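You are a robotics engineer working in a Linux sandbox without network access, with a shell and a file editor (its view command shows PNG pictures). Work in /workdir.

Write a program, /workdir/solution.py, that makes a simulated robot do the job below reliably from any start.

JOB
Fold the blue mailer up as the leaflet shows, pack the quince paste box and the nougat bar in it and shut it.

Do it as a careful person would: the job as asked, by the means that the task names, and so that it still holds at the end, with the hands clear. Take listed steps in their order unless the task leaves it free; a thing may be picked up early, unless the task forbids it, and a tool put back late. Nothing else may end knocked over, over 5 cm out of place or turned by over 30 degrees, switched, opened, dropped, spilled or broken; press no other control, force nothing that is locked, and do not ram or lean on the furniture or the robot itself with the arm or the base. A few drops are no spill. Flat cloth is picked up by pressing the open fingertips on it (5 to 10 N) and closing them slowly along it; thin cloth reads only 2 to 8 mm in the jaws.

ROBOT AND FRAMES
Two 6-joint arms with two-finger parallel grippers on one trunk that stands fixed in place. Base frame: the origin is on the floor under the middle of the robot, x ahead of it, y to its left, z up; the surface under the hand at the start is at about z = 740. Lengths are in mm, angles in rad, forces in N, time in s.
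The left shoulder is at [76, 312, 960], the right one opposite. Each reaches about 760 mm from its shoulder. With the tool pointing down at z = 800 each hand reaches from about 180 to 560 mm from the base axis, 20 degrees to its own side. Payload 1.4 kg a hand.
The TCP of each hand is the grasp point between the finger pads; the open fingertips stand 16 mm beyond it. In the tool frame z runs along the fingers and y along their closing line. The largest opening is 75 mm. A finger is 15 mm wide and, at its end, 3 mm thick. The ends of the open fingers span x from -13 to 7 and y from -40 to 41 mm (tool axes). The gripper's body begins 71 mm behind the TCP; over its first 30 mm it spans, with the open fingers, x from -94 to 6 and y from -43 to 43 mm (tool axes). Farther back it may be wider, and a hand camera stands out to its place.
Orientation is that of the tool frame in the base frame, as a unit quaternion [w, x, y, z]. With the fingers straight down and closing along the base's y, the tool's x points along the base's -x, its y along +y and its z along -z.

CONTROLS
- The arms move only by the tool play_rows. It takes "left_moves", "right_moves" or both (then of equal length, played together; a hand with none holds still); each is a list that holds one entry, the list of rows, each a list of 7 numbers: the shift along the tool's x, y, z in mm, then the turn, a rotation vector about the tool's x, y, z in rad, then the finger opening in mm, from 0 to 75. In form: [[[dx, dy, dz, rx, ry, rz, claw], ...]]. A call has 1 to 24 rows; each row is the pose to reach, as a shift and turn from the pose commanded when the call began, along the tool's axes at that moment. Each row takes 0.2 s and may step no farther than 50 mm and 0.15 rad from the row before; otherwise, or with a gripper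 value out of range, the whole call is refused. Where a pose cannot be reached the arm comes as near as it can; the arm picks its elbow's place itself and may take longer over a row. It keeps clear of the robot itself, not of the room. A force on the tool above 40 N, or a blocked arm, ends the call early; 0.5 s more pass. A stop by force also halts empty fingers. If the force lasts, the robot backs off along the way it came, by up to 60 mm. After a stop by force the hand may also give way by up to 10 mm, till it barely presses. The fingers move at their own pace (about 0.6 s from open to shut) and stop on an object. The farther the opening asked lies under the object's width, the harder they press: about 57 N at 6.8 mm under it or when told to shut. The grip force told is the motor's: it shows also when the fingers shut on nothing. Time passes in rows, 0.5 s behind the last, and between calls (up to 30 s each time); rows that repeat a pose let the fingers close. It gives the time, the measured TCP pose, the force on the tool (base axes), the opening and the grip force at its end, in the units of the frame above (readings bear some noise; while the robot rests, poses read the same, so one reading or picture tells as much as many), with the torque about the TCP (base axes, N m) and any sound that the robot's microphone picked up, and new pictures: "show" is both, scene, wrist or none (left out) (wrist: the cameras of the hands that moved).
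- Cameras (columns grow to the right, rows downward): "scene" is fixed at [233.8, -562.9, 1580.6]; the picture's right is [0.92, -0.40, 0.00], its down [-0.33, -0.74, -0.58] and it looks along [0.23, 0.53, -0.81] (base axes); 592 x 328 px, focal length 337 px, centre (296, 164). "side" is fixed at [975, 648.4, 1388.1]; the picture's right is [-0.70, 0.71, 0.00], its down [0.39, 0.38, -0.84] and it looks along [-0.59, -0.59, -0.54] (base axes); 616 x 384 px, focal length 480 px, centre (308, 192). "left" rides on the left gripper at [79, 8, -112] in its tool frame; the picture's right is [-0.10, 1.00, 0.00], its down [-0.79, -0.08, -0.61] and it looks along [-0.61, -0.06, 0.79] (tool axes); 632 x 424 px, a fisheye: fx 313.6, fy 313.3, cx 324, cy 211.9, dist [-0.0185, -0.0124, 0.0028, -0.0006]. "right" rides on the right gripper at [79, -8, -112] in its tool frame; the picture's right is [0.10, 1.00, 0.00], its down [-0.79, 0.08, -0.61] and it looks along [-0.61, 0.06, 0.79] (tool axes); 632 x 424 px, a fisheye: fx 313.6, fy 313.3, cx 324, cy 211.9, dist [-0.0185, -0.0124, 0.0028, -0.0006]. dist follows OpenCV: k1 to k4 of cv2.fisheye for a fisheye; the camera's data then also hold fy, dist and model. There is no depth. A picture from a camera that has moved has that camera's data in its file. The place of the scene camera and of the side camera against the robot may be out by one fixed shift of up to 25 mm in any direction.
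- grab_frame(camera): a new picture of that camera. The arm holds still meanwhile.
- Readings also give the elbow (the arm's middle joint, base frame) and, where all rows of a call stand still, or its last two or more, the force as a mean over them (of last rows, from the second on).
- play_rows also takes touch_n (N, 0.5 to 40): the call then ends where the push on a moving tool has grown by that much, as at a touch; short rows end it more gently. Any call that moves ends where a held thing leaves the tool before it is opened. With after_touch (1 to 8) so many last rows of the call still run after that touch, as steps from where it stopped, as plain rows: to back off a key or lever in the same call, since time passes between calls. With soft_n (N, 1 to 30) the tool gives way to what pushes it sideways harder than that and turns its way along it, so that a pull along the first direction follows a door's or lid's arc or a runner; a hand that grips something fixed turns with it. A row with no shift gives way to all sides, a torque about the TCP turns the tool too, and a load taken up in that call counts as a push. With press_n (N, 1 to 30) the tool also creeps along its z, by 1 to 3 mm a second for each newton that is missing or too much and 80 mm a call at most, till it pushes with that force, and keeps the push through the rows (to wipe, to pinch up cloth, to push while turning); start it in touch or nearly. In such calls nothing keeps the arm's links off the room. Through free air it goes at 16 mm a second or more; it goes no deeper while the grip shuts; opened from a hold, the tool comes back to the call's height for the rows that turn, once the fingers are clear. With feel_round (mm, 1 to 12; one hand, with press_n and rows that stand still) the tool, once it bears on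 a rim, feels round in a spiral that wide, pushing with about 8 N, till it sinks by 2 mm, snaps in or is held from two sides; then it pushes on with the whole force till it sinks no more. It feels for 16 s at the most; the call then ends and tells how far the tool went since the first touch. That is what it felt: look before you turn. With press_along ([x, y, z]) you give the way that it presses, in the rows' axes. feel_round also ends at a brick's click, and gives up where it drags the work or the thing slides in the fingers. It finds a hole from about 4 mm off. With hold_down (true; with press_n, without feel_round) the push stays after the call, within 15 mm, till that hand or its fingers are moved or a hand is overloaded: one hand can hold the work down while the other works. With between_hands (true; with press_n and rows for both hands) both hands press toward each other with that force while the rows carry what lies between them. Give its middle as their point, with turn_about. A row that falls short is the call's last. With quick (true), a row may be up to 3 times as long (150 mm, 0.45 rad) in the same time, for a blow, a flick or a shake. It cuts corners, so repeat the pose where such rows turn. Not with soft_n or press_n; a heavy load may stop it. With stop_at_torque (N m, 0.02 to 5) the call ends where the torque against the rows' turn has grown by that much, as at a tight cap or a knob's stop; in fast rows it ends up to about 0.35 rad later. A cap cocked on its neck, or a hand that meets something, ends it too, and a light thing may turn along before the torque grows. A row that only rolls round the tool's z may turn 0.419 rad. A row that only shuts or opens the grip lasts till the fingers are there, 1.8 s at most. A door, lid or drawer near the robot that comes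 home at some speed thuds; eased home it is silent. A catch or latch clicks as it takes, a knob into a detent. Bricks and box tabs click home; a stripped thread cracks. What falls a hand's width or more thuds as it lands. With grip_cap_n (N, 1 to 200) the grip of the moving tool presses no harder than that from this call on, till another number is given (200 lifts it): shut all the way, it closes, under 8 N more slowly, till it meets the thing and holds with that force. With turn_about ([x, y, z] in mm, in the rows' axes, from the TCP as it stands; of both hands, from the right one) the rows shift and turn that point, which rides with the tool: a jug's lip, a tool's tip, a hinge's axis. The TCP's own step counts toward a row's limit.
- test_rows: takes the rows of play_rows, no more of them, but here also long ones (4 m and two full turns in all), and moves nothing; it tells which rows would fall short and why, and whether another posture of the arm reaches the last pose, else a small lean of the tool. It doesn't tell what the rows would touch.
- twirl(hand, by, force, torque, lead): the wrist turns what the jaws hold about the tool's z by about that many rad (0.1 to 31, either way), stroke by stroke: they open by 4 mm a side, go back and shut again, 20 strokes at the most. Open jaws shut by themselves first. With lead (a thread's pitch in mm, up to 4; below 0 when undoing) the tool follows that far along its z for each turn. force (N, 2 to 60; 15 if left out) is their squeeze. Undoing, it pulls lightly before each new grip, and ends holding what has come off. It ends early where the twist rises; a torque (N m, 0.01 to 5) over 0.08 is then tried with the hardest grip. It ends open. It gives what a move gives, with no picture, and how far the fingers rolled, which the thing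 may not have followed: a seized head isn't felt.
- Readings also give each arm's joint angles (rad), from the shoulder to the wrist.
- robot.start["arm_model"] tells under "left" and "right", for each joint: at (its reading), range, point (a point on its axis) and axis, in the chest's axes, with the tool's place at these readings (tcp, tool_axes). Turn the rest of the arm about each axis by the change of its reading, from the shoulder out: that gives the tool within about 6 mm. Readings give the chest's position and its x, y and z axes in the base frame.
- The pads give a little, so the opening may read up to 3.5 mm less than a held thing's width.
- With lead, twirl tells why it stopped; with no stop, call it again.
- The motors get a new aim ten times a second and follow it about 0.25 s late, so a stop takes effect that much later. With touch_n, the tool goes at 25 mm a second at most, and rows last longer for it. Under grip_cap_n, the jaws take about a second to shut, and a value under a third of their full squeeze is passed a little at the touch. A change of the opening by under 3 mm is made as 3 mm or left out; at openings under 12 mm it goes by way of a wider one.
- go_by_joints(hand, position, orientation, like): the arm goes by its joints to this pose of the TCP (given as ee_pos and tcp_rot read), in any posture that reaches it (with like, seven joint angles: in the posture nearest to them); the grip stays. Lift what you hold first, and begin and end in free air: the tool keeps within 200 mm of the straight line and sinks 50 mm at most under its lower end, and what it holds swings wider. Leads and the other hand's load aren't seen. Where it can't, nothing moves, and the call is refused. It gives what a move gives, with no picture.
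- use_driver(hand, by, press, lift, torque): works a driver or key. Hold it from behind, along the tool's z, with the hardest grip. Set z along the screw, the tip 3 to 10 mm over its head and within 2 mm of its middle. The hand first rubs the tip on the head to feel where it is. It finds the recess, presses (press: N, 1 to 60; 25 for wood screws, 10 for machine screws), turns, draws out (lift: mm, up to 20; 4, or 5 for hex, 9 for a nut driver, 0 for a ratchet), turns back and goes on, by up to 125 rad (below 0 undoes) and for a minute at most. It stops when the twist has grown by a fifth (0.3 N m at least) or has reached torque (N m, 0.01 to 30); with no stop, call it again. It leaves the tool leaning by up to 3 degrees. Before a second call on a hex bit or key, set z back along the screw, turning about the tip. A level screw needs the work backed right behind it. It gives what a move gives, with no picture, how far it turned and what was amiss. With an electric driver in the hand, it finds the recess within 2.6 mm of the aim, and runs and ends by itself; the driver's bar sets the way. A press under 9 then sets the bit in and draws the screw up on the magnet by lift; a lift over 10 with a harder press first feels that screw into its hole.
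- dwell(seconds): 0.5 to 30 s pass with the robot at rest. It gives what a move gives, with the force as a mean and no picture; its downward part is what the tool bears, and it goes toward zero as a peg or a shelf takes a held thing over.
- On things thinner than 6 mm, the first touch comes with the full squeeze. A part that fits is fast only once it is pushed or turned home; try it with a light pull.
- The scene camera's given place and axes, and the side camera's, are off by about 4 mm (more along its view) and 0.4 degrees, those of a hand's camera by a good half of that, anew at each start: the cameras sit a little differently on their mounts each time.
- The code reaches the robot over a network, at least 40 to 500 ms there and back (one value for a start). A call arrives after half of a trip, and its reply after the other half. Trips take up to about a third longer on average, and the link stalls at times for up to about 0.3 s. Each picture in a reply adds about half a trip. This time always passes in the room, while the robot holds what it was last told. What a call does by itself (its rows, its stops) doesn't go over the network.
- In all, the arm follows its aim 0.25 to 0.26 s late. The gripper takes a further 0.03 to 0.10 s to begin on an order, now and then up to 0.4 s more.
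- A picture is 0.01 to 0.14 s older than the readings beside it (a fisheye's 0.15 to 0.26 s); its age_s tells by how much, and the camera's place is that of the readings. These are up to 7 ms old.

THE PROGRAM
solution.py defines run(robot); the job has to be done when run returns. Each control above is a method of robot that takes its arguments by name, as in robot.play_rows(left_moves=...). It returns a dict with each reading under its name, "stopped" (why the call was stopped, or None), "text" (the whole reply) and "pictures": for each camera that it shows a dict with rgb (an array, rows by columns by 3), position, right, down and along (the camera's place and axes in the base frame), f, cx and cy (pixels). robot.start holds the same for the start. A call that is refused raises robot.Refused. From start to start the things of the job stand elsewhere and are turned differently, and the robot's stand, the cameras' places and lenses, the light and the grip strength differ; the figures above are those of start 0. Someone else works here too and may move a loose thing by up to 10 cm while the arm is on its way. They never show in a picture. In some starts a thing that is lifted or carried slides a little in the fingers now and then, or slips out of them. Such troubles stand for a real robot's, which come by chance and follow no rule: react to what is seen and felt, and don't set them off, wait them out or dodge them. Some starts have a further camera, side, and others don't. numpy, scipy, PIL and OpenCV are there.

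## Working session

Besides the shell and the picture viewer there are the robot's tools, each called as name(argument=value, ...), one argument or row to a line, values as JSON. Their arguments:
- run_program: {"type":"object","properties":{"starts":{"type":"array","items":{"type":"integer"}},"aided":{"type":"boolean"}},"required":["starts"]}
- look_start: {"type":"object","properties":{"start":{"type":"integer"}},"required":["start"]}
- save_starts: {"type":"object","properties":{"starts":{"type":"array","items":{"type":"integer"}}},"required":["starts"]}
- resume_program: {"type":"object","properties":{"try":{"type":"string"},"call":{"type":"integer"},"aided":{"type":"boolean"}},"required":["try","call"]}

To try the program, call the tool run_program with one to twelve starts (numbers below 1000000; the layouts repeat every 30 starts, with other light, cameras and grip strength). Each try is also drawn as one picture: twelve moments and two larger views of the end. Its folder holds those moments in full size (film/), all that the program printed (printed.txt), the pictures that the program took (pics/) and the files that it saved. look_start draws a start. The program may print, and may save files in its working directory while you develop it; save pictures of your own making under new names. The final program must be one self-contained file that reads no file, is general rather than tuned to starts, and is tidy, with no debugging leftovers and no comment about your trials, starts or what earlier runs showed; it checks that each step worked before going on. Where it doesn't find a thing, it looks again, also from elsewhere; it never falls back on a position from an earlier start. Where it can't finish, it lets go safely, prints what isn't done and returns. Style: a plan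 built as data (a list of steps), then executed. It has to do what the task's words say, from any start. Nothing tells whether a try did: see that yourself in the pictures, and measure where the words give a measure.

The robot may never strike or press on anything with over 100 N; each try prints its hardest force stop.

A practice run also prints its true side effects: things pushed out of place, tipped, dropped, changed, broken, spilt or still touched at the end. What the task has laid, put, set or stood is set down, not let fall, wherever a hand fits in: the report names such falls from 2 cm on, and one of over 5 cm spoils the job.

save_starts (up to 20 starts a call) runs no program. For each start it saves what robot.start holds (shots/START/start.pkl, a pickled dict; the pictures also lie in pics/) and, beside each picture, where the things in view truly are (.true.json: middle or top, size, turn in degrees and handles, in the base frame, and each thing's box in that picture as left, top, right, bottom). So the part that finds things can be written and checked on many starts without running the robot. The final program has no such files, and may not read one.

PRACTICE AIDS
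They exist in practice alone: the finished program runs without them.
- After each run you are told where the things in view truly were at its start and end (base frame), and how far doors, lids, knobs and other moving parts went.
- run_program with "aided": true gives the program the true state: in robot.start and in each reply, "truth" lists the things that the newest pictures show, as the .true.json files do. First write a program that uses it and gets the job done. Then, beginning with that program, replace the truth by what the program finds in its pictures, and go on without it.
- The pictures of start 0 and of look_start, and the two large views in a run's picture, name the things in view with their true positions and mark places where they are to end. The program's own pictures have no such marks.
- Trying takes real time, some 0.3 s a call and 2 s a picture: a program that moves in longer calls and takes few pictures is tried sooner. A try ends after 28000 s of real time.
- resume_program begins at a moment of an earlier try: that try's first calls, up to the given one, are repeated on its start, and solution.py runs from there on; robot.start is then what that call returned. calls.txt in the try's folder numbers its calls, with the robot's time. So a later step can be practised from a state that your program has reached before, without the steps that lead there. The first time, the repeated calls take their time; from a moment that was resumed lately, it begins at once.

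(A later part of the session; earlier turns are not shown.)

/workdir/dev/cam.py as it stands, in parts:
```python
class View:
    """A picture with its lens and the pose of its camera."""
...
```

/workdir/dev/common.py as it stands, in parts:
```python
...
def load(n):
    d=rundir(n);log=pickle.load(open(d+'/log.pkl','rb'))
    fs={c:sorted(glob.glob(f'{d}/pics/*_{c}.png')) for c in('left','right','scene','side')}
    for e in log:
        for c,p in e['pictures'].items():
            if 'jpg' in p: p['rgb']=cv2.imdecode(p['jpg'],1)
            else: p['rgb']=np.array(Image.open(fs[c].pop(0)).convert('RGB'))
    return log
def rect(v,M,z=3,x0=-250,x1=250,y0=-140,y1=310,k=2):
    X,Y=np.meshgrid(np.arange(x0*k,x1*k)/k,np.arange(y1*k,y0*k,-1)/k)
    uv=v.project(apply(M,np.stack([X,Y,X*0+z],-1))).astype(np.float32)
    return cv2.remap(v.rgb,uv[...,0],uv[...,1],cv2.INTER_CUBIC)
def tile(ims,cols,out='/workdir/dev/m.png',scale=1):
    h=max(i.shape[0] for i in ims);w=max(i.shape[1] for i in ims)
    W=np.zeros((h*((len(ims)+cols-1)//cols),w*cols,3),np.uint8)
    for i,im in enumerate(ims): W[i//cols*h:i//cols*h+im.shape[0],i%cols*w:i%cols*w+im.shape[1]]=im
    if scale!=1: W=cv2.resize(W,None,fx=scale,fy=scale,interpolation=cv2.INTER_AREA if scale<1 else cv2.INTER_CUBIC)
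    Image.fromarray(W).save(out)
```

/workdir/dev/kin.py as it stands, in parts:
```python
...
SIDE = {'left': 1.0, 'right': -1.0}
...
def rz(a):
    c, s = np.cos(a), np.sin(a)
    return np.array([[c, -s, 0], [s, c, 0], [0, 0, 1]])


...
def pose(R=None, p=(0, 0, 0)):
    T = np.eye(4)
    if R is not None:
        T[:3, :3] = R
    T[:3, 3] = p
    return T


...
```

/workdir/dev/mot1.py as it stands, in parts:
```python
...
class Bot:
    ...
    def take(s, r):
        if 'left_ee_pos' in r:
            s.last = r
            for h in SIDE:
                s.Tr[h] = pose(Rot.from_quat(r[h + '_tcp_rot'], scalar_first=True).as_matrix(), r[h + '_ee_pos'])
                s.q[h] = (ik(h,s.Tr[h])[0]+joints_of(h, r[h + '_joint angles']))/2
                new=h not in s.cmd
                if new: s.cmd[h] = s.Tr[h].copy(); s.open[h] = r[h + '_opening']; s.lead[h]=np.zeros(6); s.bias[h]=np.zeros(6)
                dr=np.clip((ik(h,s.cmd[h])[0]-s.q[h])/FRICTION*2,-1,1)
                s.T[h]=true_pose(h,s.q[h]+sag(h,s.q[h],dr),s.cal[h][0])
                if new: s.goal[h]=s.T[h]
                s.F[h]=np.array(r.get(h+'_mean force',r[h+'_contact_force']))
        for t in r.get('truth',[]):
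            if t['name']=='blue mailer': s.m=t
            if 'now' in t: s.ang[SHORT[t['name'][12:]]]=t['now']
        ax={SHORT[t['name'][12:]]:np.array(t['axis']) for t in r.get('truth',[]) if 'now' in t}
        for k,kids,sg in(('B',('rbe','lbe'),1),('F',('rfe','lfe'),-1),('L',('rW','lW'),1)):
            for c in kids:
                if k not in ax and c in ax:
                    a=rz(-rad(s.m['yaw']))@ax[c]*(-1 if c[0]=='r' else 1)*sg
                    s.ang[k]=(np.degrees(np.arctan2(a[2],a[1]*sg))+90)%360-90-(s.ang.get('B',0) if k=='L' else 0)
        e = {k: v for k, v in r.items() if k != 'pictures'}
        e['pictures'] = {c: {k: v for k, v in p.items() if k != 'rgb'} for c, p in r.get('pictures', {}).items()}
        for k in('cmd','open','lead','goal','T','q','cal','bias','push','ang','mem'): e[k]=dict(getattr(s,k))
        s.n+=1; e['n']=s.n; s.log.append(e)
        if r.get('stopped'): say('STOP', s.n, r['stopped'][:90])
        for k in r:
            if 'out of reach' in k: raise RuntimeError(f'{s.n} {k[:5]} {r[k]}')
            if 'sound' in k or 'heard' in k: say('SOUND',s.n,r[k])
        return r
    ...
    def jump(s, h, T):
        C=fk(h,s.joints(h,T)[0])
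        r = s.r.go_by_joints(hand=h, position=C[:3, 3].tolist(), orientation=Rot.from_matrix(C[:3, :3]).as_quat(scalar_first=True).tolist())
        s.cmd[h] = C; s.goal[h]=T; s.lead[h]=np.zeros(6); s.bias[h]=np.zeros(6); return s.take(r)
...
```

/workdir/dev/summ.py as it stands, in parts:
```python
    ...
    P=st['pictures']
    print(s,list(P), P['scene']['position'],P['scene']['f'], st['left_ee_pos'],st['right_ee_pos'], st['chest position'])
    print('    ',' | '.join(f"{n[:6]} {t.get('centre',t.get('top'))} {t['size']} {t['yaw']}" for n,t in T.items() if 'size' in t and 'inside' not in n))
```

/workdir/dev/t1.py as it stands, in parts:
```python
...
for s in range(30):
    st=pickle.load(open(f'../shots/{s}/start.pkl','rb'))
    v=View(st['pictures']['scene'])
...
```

```bash
cd /workdir/dev && cat fit0.py fit2.py bundle.py bundle2.py bundle3.py e1.py e9.py; for f in e12 e13 e14 e15 e16 e17; do echo "# $f"; cat $f.py; done; cat true_pose.json
```

```text
from common import *
HALF=[(0,-111),(7,-114),(10,-121.5),(95,-121.5),(128,-121.5),(147.5,-108),(147.5,-61),(147.5,-59),(168,-59),(168,-56),(230,-56),(230,56),(168,56),(168,59),(147.5,59),(147.5,108),(128,121.5),(87,121.5),(110,133),(128,155),(138,180),(138,205),(100,232),(87,236),(78,236),(78,278),(73,289),(62,293),(0,293)]
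def outline(half,step=4):
    P=np.array(list(half)+[(-x,y) for x,y in half[-2:0:-1]],float);pts=[];nn=[]
    for a,b in zip(P,np.roll(P,-1,0)):
        l=np.linalg.norm(b-a)
        if l<5: continue
        d=(b-a)/l;n=int(max(1,(l-4)//step))
        for s in np.linspace(2,l-2,2*n+1)[1::2]: pts.append(a+d*s);nn.append([d[1],-d[0]])
    return np.array(pts),np.array(nn)
def blueness(rgb):
    f=rgb.astype(np.float32);return (f[...,2]-f[...,0])/(f.sum(-1)+30)
def samp(im,uv): 
    uv=uv.astype(np.float32);return cv2.remap(im,uv[...,0],uv[...,1],cv2.INTER_LINEAR)
def edges(v,M,pts,nn,reach):
    P=apply(M,np.c_[pts,np.full(len(pts),3.0)]);N=np.c_[nn,np.zeros(len(nn))]@M[:3,:3].T
    facing=((v.T[:3,3]-P)*N).sum(1)>0;P[facing,2]-=ZF
    uv=v.project(P);t=v.project(P+np.cross([0,0,1],N))-uv;n=np.c_[t[:,1],-t[:,0]];n/=np.linalg.norm(n,axis=1,keepdims=True)
    n*=np.sign((n*(v.project(P+N)-uv)).sum(1))[:,None]
    s=np.arange(-reach-3,reach+3.01,.5);G=uv[:,None]+s[None,:,None]*n[:,None]
    C=samp(v.rgb.astype(np.float32),G);B=(C[...,2]-C[...,0])/(C.sum(-1)+30);R=C[...,0]
    ok=(B[:,:-12]>.15)&(B[:,12:]<-.1)&(R[:,12:]>80);g=(R[:,7:-5]-R[:,5:-7])*ok
    k=np.argmax(g*np.exp(-(s[6:-6]/reach)**2/2),1);i=np.arange(len(k));good=g[i,k]>10
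    # half-level crossing
    W=np.stack([R[i,k+j] for j in range(13)],1);lo=W[:,0];hi=W[:,-1]
    off=s[k+6]+3.25-np.clip((W-lo[:,None])/np.maximum(hi-lo,1)[:,None],0,1).sum(1)*.5
    return P[good],(uv+n*off[:,None])[good],n[good],good,facing
ZF=3
def fitcam(v,M,pts,nn,reaches=(50,40,25,15,8,4,3)):
    for r in reaches:
        P,U,n,_,_=edges(v,M,pts,nn,r);T0=v.T
        f=lambda x:((v.project(P,T0@pose(turn(x[:3]/300),x[3:]))-U)*n).sum(1)
        o=least_squares(lambda x:np.r_[f(x),x*.05],np.zeros(6),loss='cauchy',f_scale=max(.5,r/8));x=o.x;v.T=T0@pose(turn(x[:3]/300),x[3:])
    return len(P),np.median(np.abs(f(x)))
if __name__=='__main__':
    L=load(4);M=truepose(13);pts,nn=outline(HALF);V={}
    acc=[]
    for i,e in enumerate(L):
        for c,p in e['pictures'].items():
            if i>4:
                v=View(p);r=fitcam(v,M,pts,nn);print(i,r[0],round(r[1],2),end=' | ');V[i]=v.T
                if r[1]<1 and r[0]>100:
                    im=rect(v,M,k=2);acc+=[im[:,500:],im[:,500:0:-1]]
    pickle.dump(V,open('V4.pkl','wb'))
    A=np.array(acc);ok=(A.max(-1)>75)[...,None];im=((A*ok).sum(0,dtype=np.float32)/np.maximum(1,ok.sum(0))).astype(np.uint8)
    im=cv2.resize(im,None,fx=1.5,fy=1.5,interpolation=cv2.INTER_CUBIC)
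    for x,y in HALF: cv2.circle(im,(int(x*3),int((310-y)*3)),2,(255,0,0),-1)
    tile([im],1)
from fit0 import *
HALF=[(0,-110.3),(7.9,-113.6),(11.2,-121.5),(95,-121.5),(95,-119.7),(124,-117.7),(148.2,-104),(148.2,-66),(146,-62.5),(146,-60.4),(161,-60.4),(161,-56.1),(228.6,-53.5),(228.6,-43),(228.6,-39),(228.6,-35),(228.6,-31),(228.6,-27),(228.6,-23),(228.6,-19)]
HALF+=[(x,-y) for x,y in HALF[:3:-1]]+[(92,121.5),(89,124),(100,128.3),(110,134.8),(119,143.6),(128,154.5),(139.8,173.7),(139.8,212),(87,229),(87,233),(85,236.4),(81.3,236.4),(81.3,273),(78.6,283),(71,290.4),(61,293),(0,293)]
if __name__=='__main__':
    L=load(4);M=truepose(13);pts,nn=outline(HALF);V=pickle.load(open('V4.pkl','rb'))
    for i in V:
        v=View(list(L[i]['pictures'].values())[0],V[i]);r=fitcam(v,M,pts,nn,(3,2,2));V[i]=v.T
    pickle.dump(V,open('V4.pkl','wb'))
from fit2 import *
import fit0
L=load(4);M=truepose(13);pts,nn=outline(HALF,8);V=pickle.load(open('V4.pkl','rb'))
def fkc(h,q,x):
    p0=np.array([60.0,300.0*SIDE[h],900.0]);R=turn(np.radians(x[6:9]))
    return pose(R,p0-R@p0+x[9:12])@fk(h,q+np.radians(x[:6]))
D=[];mount={}
for h in SIDE:
    I=[i for i in V if h in L[i]['pictures']]
    Ms=[inv(L[i]['T'][h])@View(L[i]['pictures'][h]).given for i in I]
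    mount[h]=pose(Rot.from_matrix([m[:3,:3] for m in Ms]).mean().as_matrix(),np.mean([m[:3,3] for m in Ms],0));print(mount[h].round(4).tolist())
    for i in I:
        v=View(L[i]['pictures'][h],V[i]);P,U,n,good,facing=edges(v,M,pts,nn,2)
        q=ik(h,v.given@inv(mount[h]))[0];s=np.sign(ik(h,L[i]['cmd'][h])[0]-q)
        D.append((h,v,q,s,pts[good],nn[good],facing[good],U,n))
def f(x):
    out=[]
    g=x[48:]
    for h,v,q,s,p,N,fa,U,n in D:
        X=x[:24] if h=='left' else x[24:48]
        T=fkc(h,q+np.radians(X[18:24]*s*.1),X)@mount[h]@pose(turn(np.radians(X[12:15])),X[15:18])
        P=apply(M,np.c_[p*(1+g[:2]/200)+N*g[2],3+g[3]*~fa-fa*(3+g[4])])
        uv=v.project(P,T);uv=(uv-v.c)*(1+g[6+(h=='left')]/100)+v.c+g[8:10]
        out.append(((uv-U)*n).sum(1)+g[5])
    return np.concatenate(out)
pr=np.r_[np.tile(np.r_[[3]*6,[1]*3,[5]*3,[.3]*3,[2]*3,[1]*6],2),1,1,1,1,1,1,1,1,1,1]
for fix in (1,0):
    p=pr.copy()
    if fix:p[48:]=1e-3
    o=least_squares(lambda x:np.r_[f(x),x/p],np.zeros(58),loss='soft_l1',f_scale=.5,x_scale=p);x=o.x;r=f(x)
    print(np.median(abs(r)),r.std());print(x[:24].round(2).tolist());print(x[24:48].round(2).tolist());print(x[48:])
exec(open('bundle.py').read().split('def f(x)')[0].replace(';print(mount[h].round(4).tolist())',''))
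exec('def grav'+open('kerr.py').read().split('for h in SIDE')[0].split('def grav')[1])
G=[grav(d[0],d[2]) for d in D];CH=[chain(d[0],d[2]) for d in D]
spec=dict(off=[3]*6,base=[1]*3+[8]*3,mnt=[.3]*3+[2]*3,back=[1]*6,grav=[.3]*3+[1]*3,link=[2]*3,gain=[1]*6)
gl=dict(scale=[2,2],edge=[1,1,1,1],f=[1,1],c=[1]*4,k=[1,1,1])
def solve(use):
    names=[(h,k) for h in SIDE for k in spec if k in use]+[('g',k) for k in gl if k in use]
    S={**spec,**gl};p=np.concatenate([S[k] for _,k in names])
    def un(x):
        d={(h,k):np.zeros(len(S[k])) for h in('left','right','g') for k in S};j=0
        for nk in names: n=len(S[nk[1]]);d[nk]=x[j:j+n];j+=n
        return d
    def f(x):
        d=un(x);out=[]
        for (h,v,q,s,p,N,fa,U,n),g,ch in zip(D,G,CH):
            T=fkc(h,q+np.radians(d[h,'back']*s*.1+d[h,'grav']*g+d[h,'gain']*(q-[0,.6,1.6,.7,1.57,0])),np.r_[d[h,'off'],d[h,'base']])@mount[h]@pose(turn(np.radians(d[h,'mnt'][:3])),d[h,'mnt'][3:])
            dl=np.diff(ch[0][1:5],axis=0);T[:3,3]+=d[h,'link']@(dl/np.linalg.norm(dl,axis=1)[:,None])
            e=d['g','edge']
            P=apply(M,np.c_[p*(1+d['g','scale']/200)+N*e[0],3+e[1]*~fa-fa*(3+e[2])])
            uv=v.project(P,T)-v.c;r2=(uv**2).sum(1,keepdims=True)/313**2;k=d['g','k'];j=int(h=='left')
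            uv=uv*(1+(d['g','f'][j]+k[0]*r2+k[1]*r2**2+np.array([0,k[2]]))/100)+v.c+d['g','c'][2*j:2*j+2]
            out.append(((uv-U)*n).sum(1)+e[3])
        return np.concatenate(out)
    o=least_squares(lambda x:np.r_[f(x),x/p],np.zeros(len(p)),loss='soft_l1',f_scale=.5,x_scale=p,max_nfev=12);r=f(o.x);d=un(o.x)
    print(use,np.median(abs(r)).round(3),r.std().round(3),round(o.cost))
    print('   ',' '.join(f'{a[0]}.{k}={d[a,k].round(2).tolist()}' for a,k in names if k in use[3:] or len(use)>8))
b=['off','base','mnt']
for u in (['back'],['back','grav'],['back','link'],['back','gain'],['back','f','c','k'],['back','scale','edge'],['back','grav','link','gain','f','c','k','scale','edge']): solve(b+u)
exec(open('bundle.py').read().split('def f(x)')[0].replace(';print(mount[h].round(4).tolist())',''))
CAL={}
for h in SIDE:
    DD=[(d,d[2]+sag(h,d[2],d[3])) for d in D if d[0]==h]
    def f(x):
        return np.concatenate([((v.project(apply(M,np.c_[p,3-3*fa]),true_pose(h,qq,x)@mount[h]@pose(turn(x[12:15]),x[15:18]))-U)*n).sum(1) for (_,v,q,s,p,N,fa,U,n),qq in DD])
    p=np.r_[np.radians([2]*6+[1]*3),[8]*3,np.radians([.25]*3),[2]*3]
    o=least_squares(lambda x:np.r_[f(x),3*x/p],np.zeros(18),loss='soft_l1',f_scale=.5,x_scale=p);print(np.median(abs(f(o.x))),o.x/p)
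    CAL[h]=(o.x,mount[h]@pose(turn(o.x[12:15]),o.x[15:18]))
pickle.dump(CAL,open('cal13.pkl','wb'))
def run(robot):
    b=Bot(robot)
    try:
        rng=np.random.default_rng(1)
        m=[t for t in robot.start['truth'] if t['name']=='blue mailer'][0]
        c=np.array(m['centre'])
        park={h:pose(aim(0,0),[280,380*SIDE[h],930]) for h in SIDE}
        for h in SIDE: b.jump(h,park[h])
        b.grab('scene');b.grab('side')
        for h in SIDE:
            sg=SIDE[h];n=0
            while n<22:
                p=c+[rng.uniform(-120,130),rng.uniform(-120,150)*sg,rng.uniform(50,200)]
                head=np.degrees(np.arctan2(p[1]-300*sg,p[0]-60))
                R=rz(rad(head))@ry(-rad(rng.uniform(-25,30)))@rx(rad(rng.uniform(-25,25)))@DOWN@rz(rad(rng.uniform(-95,95)))
                T=pose(R,p);q,mg=ik(h,T)
                if mg<0.1 or q[3]>1.25: continue
                cam=apply(T,[79,0,-112]);d=R@[-.61,0,.79]+R@[.79,0,.61]*.25;hit=cam+d*(743-cam[2])/d[2]
                if np.linalg.norm(hit[:2]-c[:2])>130: continue
                n+=1
                b.move(h,T,[75,40,75,0,75,20][n%6],hold=4,show='wrist')
                print(h,len(b.log)-1,q,np.degrees(b.q[h]-q),b.T[h][:3,3]-p)
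            b.move(h,park[h],75)
    finally: b.save()
def exp(b):
    M=M13;h='right';I=pose()
    P=lambda *p:apply(M,p);V=lambda *p:M[:3,:3]@p
    TIP=(7,0,15.5)
    RH={'right':ori(I,75,35),'left':ori(I,-75,35)};S={'right':1,'left':-1}
    tips=lambda:np.array([apply(b.T[k],TIP) for k in SIDE])
    cur=[M]
    def drag(x,y,a,f,mu):
        b.grab('scene');G=apply(inv(b.M()),tips())
        N=pose(rz(rad(a)),[x,y,740]);paths={}
        n=int(max(abs(rotvec(cur[0][:3,:3].T@N[:3,:3])[2])*110,np.linalg.norm(N[:3,3]-cur[0][:3,3]))/6)+1
        for k in SIDE:
            pts=np.array([apply(between(cur[0],N,u),[S[k]*110,0,3]) for u in np.linspace(0,1,n+1)])
            paths[k]=b.via(k,[dict(F=(0,0,-f))]+[dict(T=at(RH[k],p,TIP),F=unit(p-q)*mu*f+(0,0,-f)) for p,q in zip(pts[1:],pts)])
        b.play(paths,show='scene');cur[0]=N
        say('slip',(apply(inv(b.M()),tips())-G).ravel())
        b.rep(f'drag {x} {y} {a} f{f}',SIDE)
    drag(400,-37,-93,8,.45);drag(400,-37,-53,8,.45);drag(400,-37,-93,14,.45);drag(420,-10,-90,14,.45)
    b.play({k:b.via(k,[dict(T=b.T[k],n=3),pose(None,[0,0,30])@b.T[k],pose(None,[0,150*SIDE[k],100])@b.T[k]]) for k in SIDE},show='scene');b.rep('up')
    def pry(head,p,out,width,pitch=35,cap=10,N=18,top=45):
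        nonlocal M
        b.grab('scene');M=b.M()
        s=np.sign(np.cross([np.cos(rad(head)),np.sin(rad(head)),0],out)[2])*-1   # +1: edge on the right of head
        R=ori(M,head,pitch,s*1.8);o=min(75,width+14);mid=np.array(p,float)+np.array(out)*(width/2-1)
        b.move(h,[dict(T=at(R,P(*mid)+[0,0,90],TIP),o=o),at(R,P(*mid)+[0,0,15],TIP),dict(T=at(R,P(*mid)+[0,0,7],TIP),step=3)],hold=2,grip_cap_n=200);b.settle(h)
        b.move(h,[dict(T=at(R,P(*mid)+[0,0,1.5],TIP),step=2),dict(F=(0,0,-N),n=4)],hold=1,show='wrist');b.rep(f'down {apply(b.T[h],[[7,-39,15.5],[7,39,15.5]])[:,2]-740}',[h],M)
        b.move(h,dict(F=(0,0,-N),o=0),F=(0,0,-N),hold=8,grip_cap_n=cap,show='wrist');b.rep('shut',[h],M)
        w=b.last[h+'_opening'];C=(7,s*w/2,15.5);c=apply(b.T[h],C)
        for a in(7,14,21,30,top):
            b.move(h,at(ori(M,head,pitch,-s*a),c,C),F=(0,0,-N),step=4,show='wrist');b.rep(f'a{a} {b.last[h+"_finger_force"]}',[h],M)
        b.move(h,[dict(T=b.goal[h],F=(0,0,0),o=75,n=4),pose(None,[0,0,90])@b.goal[h]],grip_cap_n=200,show='scene');b.rep('done',[h],M)
    pry(180,(40,-59,0),(0,-1,0),62.5)
    pry(90,(161.3,0,0),(1,0,0),67.3)
# e12
def exp(b):
    M=getM(b)
    hold(b,'left',M,(60,28),N=27,lean=-8)
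    foldF(b,M)
    release(b,'left',25)
    M=getM(b)
    hold(b,'left',M,(50,-15),N=22,lean=-10,z=25)
    foldB(b,M)
# e13
def exp(b):
    h='left';letgo(b,h);M=getM(b)
    hold(b,h,M,(65,-13),pitch=35,lean=0,N=22,z=90)
    foldB(b,M,30)
    M=getM(b);gripF(b,h,M,b.ang['F'],25);swingF(b,h,M,b.ang['F'],90,25,N=2);M=carry(b,h,M,420,10,-91);letgo(b,h)
    M=getM(b);hold(b,h,M,(60,0),pitch=33,N=18,z=90)
    ears(b,'right',getM(b))
# e14
def exp(b):
    h='left';b.jump('right',b.goal['right']);M=getM(b)
    hold(b,h,M,(65,-15),pitch=35,lean=0,N=24,z=90);foldB(b,M,15,150)
    M=getM(b);gripF(b,h,M,b.ang['F'],33,60);swingF(b,h,M,b.ang['F'],87,33,N=2,x=60);M=carry(b,h,M,400,10,-91)
    b.press(h,(0,0,-12));b.rep('hold',[h],M)
    ears(b,'right',getM(b),12);earF(b,'right',getM(b),12);restoreB(b,'right',getM(b))
    h='right';M=getM(b);wall(b,h,M)
    letgo(b,h,40,80);b.grab('scene',h);b.rep('off')
# e15
def exp(b):
    h='left';M=getM(b);y=-8;PI=25
    def P(x,z,lean,o=0,pitch=PI,**k): return dict(T=hp(h,M,(x,y,z),90,pitch,lean,(4,o/2+1.5,15.5)),o=o,**k)
    for x,z,l,o,F in((91,79,22,15,(-1,0,-2)),(86,73,22,30,(-.5,0,-4.5)),(81,66,20,34,(-1,0,-5)),(72,60,15,38,(-2,0,-3.5)),(66,50,10,38,(-1.5,0,-3)),(65,40,5,36,(-1,0,-3)),(66,28,0,34,(0,0,-2)),(66,15,0,34,(0,0,-1))):
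        b.move(h,P(x,z,l,o,F=hv(h,M,*F),n=3),step=4,hold=1,show='wrist');b.rep('roll',[h],M)
    b.move(h,[dict(T=onW(h,M,y,17,PI),o=9,n=5),dict(o=0)],hold=2,show='wrist');b.rep('pinch',[h],M)
    for N in (8,16,22,28):
        r=b.press(h,(0,0,-N),show='wrist',grip_cap_n=14);b.rep(f'press {N} {b.last[h+"_finger_force"]}',[h],M)
        if 'click' in r['text']: break
    b.move(h,[dict(T=onW(h,M,y,20,PI),n=4)],hold=1,show='wrist');b.rep('ease',[h],M)
    b.move(h,[dict(o=40,n=3),onW(h,M,-30,110)]);b.grab('scene',h);b.rep('off')
# e16
def exp(b):
    M=getM(b);wing(b,'left',M);offF(b,'right',M)
    M=getM(b);h='left';gripF(b,h,M,89,33,60);b.move(h,dict(F=(0,0,-10),n=3))
    wing(b,'right',getM(b));b.move('right',at(aim(20,30),(330,-260,900)))
    b.move(h,dict(F=(0,0,-2),n=3),F=(0,0,-10));M=carry(b,h,getM(b),465,20,-53);offF(b,h,M)
    lid(b,getM(b))
# e17
def exp(b):
    h='right';g='left';M=getM(b)
    def U(L,s,lean,o,fy,fz): return dict(T=onL(h,M,L,s,lean,o),o=o,F=hv(h,M,0,fy,-fz))
    b.bias[h]*=0
    track(b,h,[U(*a) for a in((64,84,40,42,2,5),(70,84,33,42,2,5),(75,84,22,42,1.5,5),(77,84,8,42,1,5),(78,84,3,70,0,4),(84,84,3,70,0,5),(90,84,3,70,0,6),(90,84,3,70,0,12))],'shut',M);b.bias[h]*=0
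    b.move(h,up(b.goal[h],50),step=8,show='both');b.rep('off',[h],M);b.move(g,hq(g,M,(100,120,70),35,55,90));b.take(b.r.dwell(seconds=30));b.grab('scene',h);b.rep()
[[450.0591114089458, 54.90044642309988, -2.964284923165127], [333.1401405233386, -92.23196791686395, 2.712939748072839], [427.00960159975625, -141.96739155506094, 0.549434416600622], [445.9549824983103, 126.01204838864734, -2.06848102770872], [436.27698731950534, 46.09321203902844, -1.074391007622052], [432.3130944590531, -64.20149269453039, -1.0731438151486394], [457.6470319671018, -44.446826366614815, -1.3619601838424127], [460.12381146275254, 18.704554588617896, -2.143813806775748], [371.4553386872882, -117.05329422554357, -0.8332104129674636], [410.2707405019871, 8.753867044356971, 3.0384632762920885], [439.92205840815683, 144.95139652707724, 2.9145582906852963], [439.3824965970554, -14.76581403285146, -0.17605889583044754], [533.1007483429887, -36.53735175749894, 1.1644883244070716], [439.68651407472174, -36.9537060887365, -1.6262750868870595], [352.8854802285484, 50.929081061196975, -1.2896801986858537], [356.6725829001894, -80.36504302755537, 0.5006810568263736], [423.6956007252694, -21.33276394945794, 2.1805613961243555], [484.494729963827, 207.2949223467313, -3.1023628319831236], [433.6357652789956, -27.26434263714545, -2.411759845987505], [440.2512033347619, 104.79154593636974, -0.46303949811933676], [466.108796135539, 149.8933239178377, -2.4953219781166855], [378.88368941328423, 64.03039888678312, -1.5469349360233835], [450.70685513141717, -89.89702830855728, -0.785443734570807], [435.0590545992805, 39.97003658916412, -2.8729357152084187], [426.6692603926332, 46.43738611945104, -1.9429749130450908], [297.28525403505915, 86.90330235277331, -1.182599235280855], [426.6421110131468, -42.82395023453702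, 0.45085109837090265], [455.8316078315459, 166.14815879818246, -0.9999349573803706], [382.6493244924891, 80.03470329117586, -2.4571725193088496], [403.3861181673631, 125.3354460187287, -2.7359022885263085]]
```

View /workdir/start0/pics/000_scene.png

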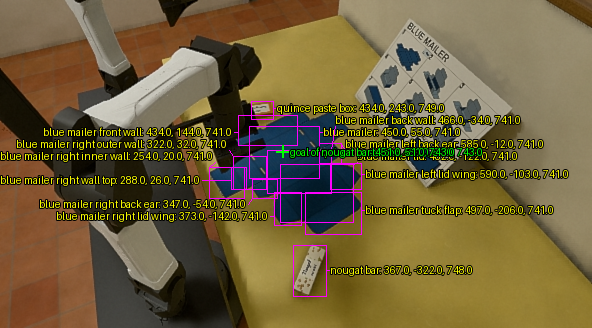

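```bash
cd /workdir/dev && cat > ov.py <<'E'
from common import *
ims=[]
for s in range(30):
    st=pickle.load(open(f'../shots/{s}/start.pkl','rb'))
    v=View(st['pictures']['scene'])
    im=rect(v,pose(rz(-np.pi/2),[0,0,740]),z=0,x0=-650,x1=650,y0=50,y1=850,k=.25)
    cv2.putText(im,str(s)+('s' if 'side' in st['pictures'] else ''),(2,14),0,.5,(255,0,0),2);ims.append(im)
    if s<30: print(s,st['pictures']['scene']['rgb'].shape[:2],int(st['pictures']['scene']['f']),np.round(st['pictures']['scene']['position']),st['pictures']['left']['rgb'].shape[:2],int(st['pictures']['left']['f']),st['pictures']['left'].get('model'),np.round(st['left_ee_pos']),np.round(st['right_ee_pos']),np.round(st['chest position']))
tile(ims,5)
E
python3 ov.py
```

```text
0 (328, 592) 336 [ 234. -563. 1581.] (424, 632) 313 fisheye [ 258.  471. 1012.] [ 252.  -98. 1001.] [ -0.  -0. 960.]
1 (328, 592) 450 [ -33.  437. 1611.] (424, 632) 313 fisheye [296. 404. 949.] [ 212. -509. 1015.] [ -0.   0. 960.]
2 (328, 592) 289 [ 173.  488. 1714.] (424, 632) 313 fisheye [280. 437. 949.] [ 297. -553.  953.] [  0.   0. 960.]
3 (328, 592) 296 [  96. -415. 1699.] (424, 632) 313 fisheye [233. 494. 973.] [ 357. -473.  953.] [  0.   0. 960.]
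4 (328, 592) 450 [ -31.  923. 1616.] (424, 632) 313 fisheye [359. 163. 951.] [ 311. -107.  952.] [  0.   0. 960.]
5 (328, 592) 350 [ 398.  665. 1569.] (424, 632) 313 fisheye [346. 497. 950.] [ 299. -145. 1002.] [ -0.  -0. 960.]
6 (328, 592) 450 [1348.  144. 1886.] (424, 632) 313 fisheye [345. 499. 953.] [ 374. -222.  951.] [ -0.   0. 960.]
7 (328, 592) 448 [ 191.  704. 1488.] (424, 632) 313 fisheye [ 305.  131. 1006.] [ 311. -114.  951.] [  0.   0. 960.]
8 (328, 592) 427 [ 124.  398. 1652.] (424, 632) 313 fisheye [299. 396. 974.] [ 348. -316.  950.] [  0.  -0. 960.]
9 (328, 592) 417 [ 467.  694. 1372.] (424, 632) 313 fisheye [321.  89. 952.] [ 312. -536.  951.] [ -0.  -0. 960.]
10 (328, 592) 450 [-102. -521. 1633.] (424, 632) 313 fisheye [311. 245. 998.] [ 365. -462.  950.] [  0.   0. 960.]
11 (328, 592) 400 [  30.  660. 1321.] (424, 632) 313 fisheye [358. 163. 951.] [ 316. -100.  970.] [  0.   0. 960.]
12 (328, 592) 450 [ 393.  723. 1554.] (424, 632) 313 fisheye [332. 514. 952.] [ 348. -183.  950.] [  0.   0. 960.]
13 (328, 592) 408 [ 266. -604. 1672.] (424, 632) 313 fisheye [308. 124. 951.] [ 312. -541.  952.] [  0.   0. 960.]
14 (328, 592) 450 [ 115.  716. 1371.] (424, 632) 313 fisheye [354. 245. 972.] [320. -84. 951.] [ -0.   0. 960.]
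15 (328, 592) 450 [1152. -352. 1435.] (424, 632) 313 fisheye [287. 429. 976.] [ 288. -563.  953.] [ -0.   0. 960.]
16 (328, 592) 406 [ 918.  -11. 1582.] (424, 632) 313 fisheye [306. 136. 951.] [ 300. -145.  973.] [ -0.  -0. 960.]
17 (328, 592) 339 [1065.  200. 1498.] (424, 632) 313 fisheye [320. 404. 951.] [268.  14. 952.] [  0.   0. 960.]
18 (328, 592) 449 [  35.  589. 1346.] (424, 632) 313 fisheye [ 255.  103. 1009.] [ 339. -200.  978.] [  0.  -0. 960.]
19 (328, 592) 432 [  78.  715. 1444.] (424, 632) 313 fisheye [313. 239. 950.] [270. -27. 976.] [  0.  -0. 960.]
20 (328, 592) 450 [ 253. 1040. 1793.] (424, 632) 313 fisheye [269. 578. 951.] [ 368. -458.  950.] [ -0.   0. 960.]
21 (328, 592) 344 [1029. -206. 1624.] (424, 632) 313 fisheye [ 239.  493. 1000.] [ 284. -431.  987.] [ -0.   0. 960.]
22 (328, 592) 450 [ 220.  606. 1423.] (424, 632) 313 fisheye [270.  37. 953.] [ 340. -196.  950.] [ -0.  -0. 960.]
23 (328, 592) 399 [ 948. -536. 1428.] (424, 632) 313 fisheye [256. 473. 995.] [ 312. -114.  987.] [  0.   0. 960.]
24 (328, 592) 408 [ 845.  792. 1425.] (424, 632) 313 fisheye [305. 549. 951.] [323. -75. 950.] [ -0.  -0. 960.]
25 (328, 592) 415 [1061.  144. 1438.] (424, 632) 313 fisheye [368. 258. 949.] [ 298. -400.  986.] [ -0.  -0. 960.]
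26 (328, 592) 450 [ -14.  989. 1565.] (424, 632) 313 fisheye [ 268.  457. 1017.] [ 313. -106.  951.] [ -0.  -0. 960.]
27 (328, 592) 378 [ 155.  644. 1684.] (424, 632) 313 fisheye [242. 599. 952.] [ 381. -429.  951.] [  0.  -0. 960.]
28 (328, 592) 450 [-147. 1192. 1974.] (424, 632) 313 fisheye [327. 224. 950.] [321. -84. 951.] [ -0.   0. 960.]
29 (328, 592) 338 [ 136. -483. 1641.] (424, 632) 313 fisheye [328. 220. 950.] [ 357. -473.  951.] [ -0.  -0. 960.]
```

View /workdir/dev/m.png

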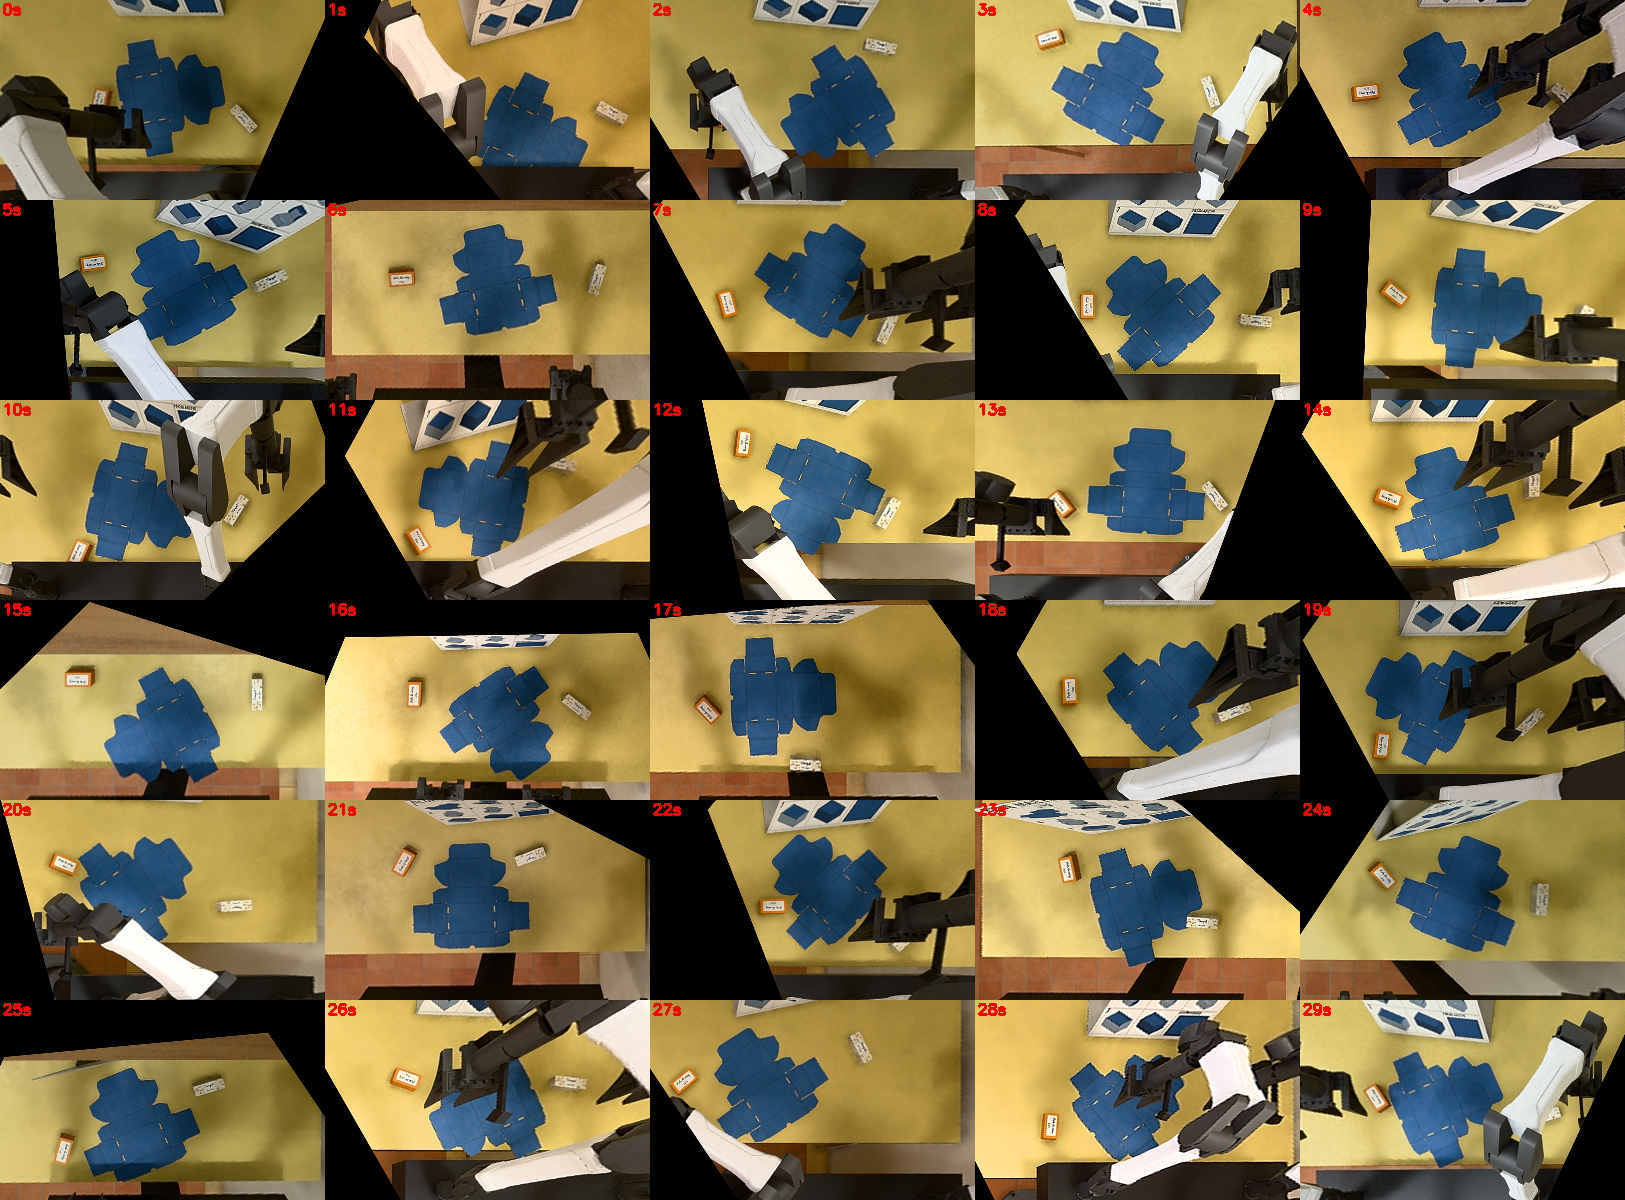

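```bash
cd /workdir/dev && cat > ov2.py <<'E'
from common import *
ims=[]
for n,idx in ((30,[-1]),(40,[20,-1]),(43,[-1]),(45,[-1]),(48,[-3]),(50,[10,-1]),(53,[-1])):
    L=[e for e in load(n)[1:] if any(c in e['pictures'] for c in SIDE)]
    for i in idx:
        e=L[i];c=[c for c in SIDE if c in e['pictures']][0];im=e['pictures'][c]['rgb'][::-1,::-1].copy()
        cv2.putText(im,f'{n}/{e["n"]}{c}',(2,14),0,.5,(255,0,0),2);ims.append(im)
tile(ims,3,scale=.85)
E
python3 ov2.py
```

```text
(no output)
```

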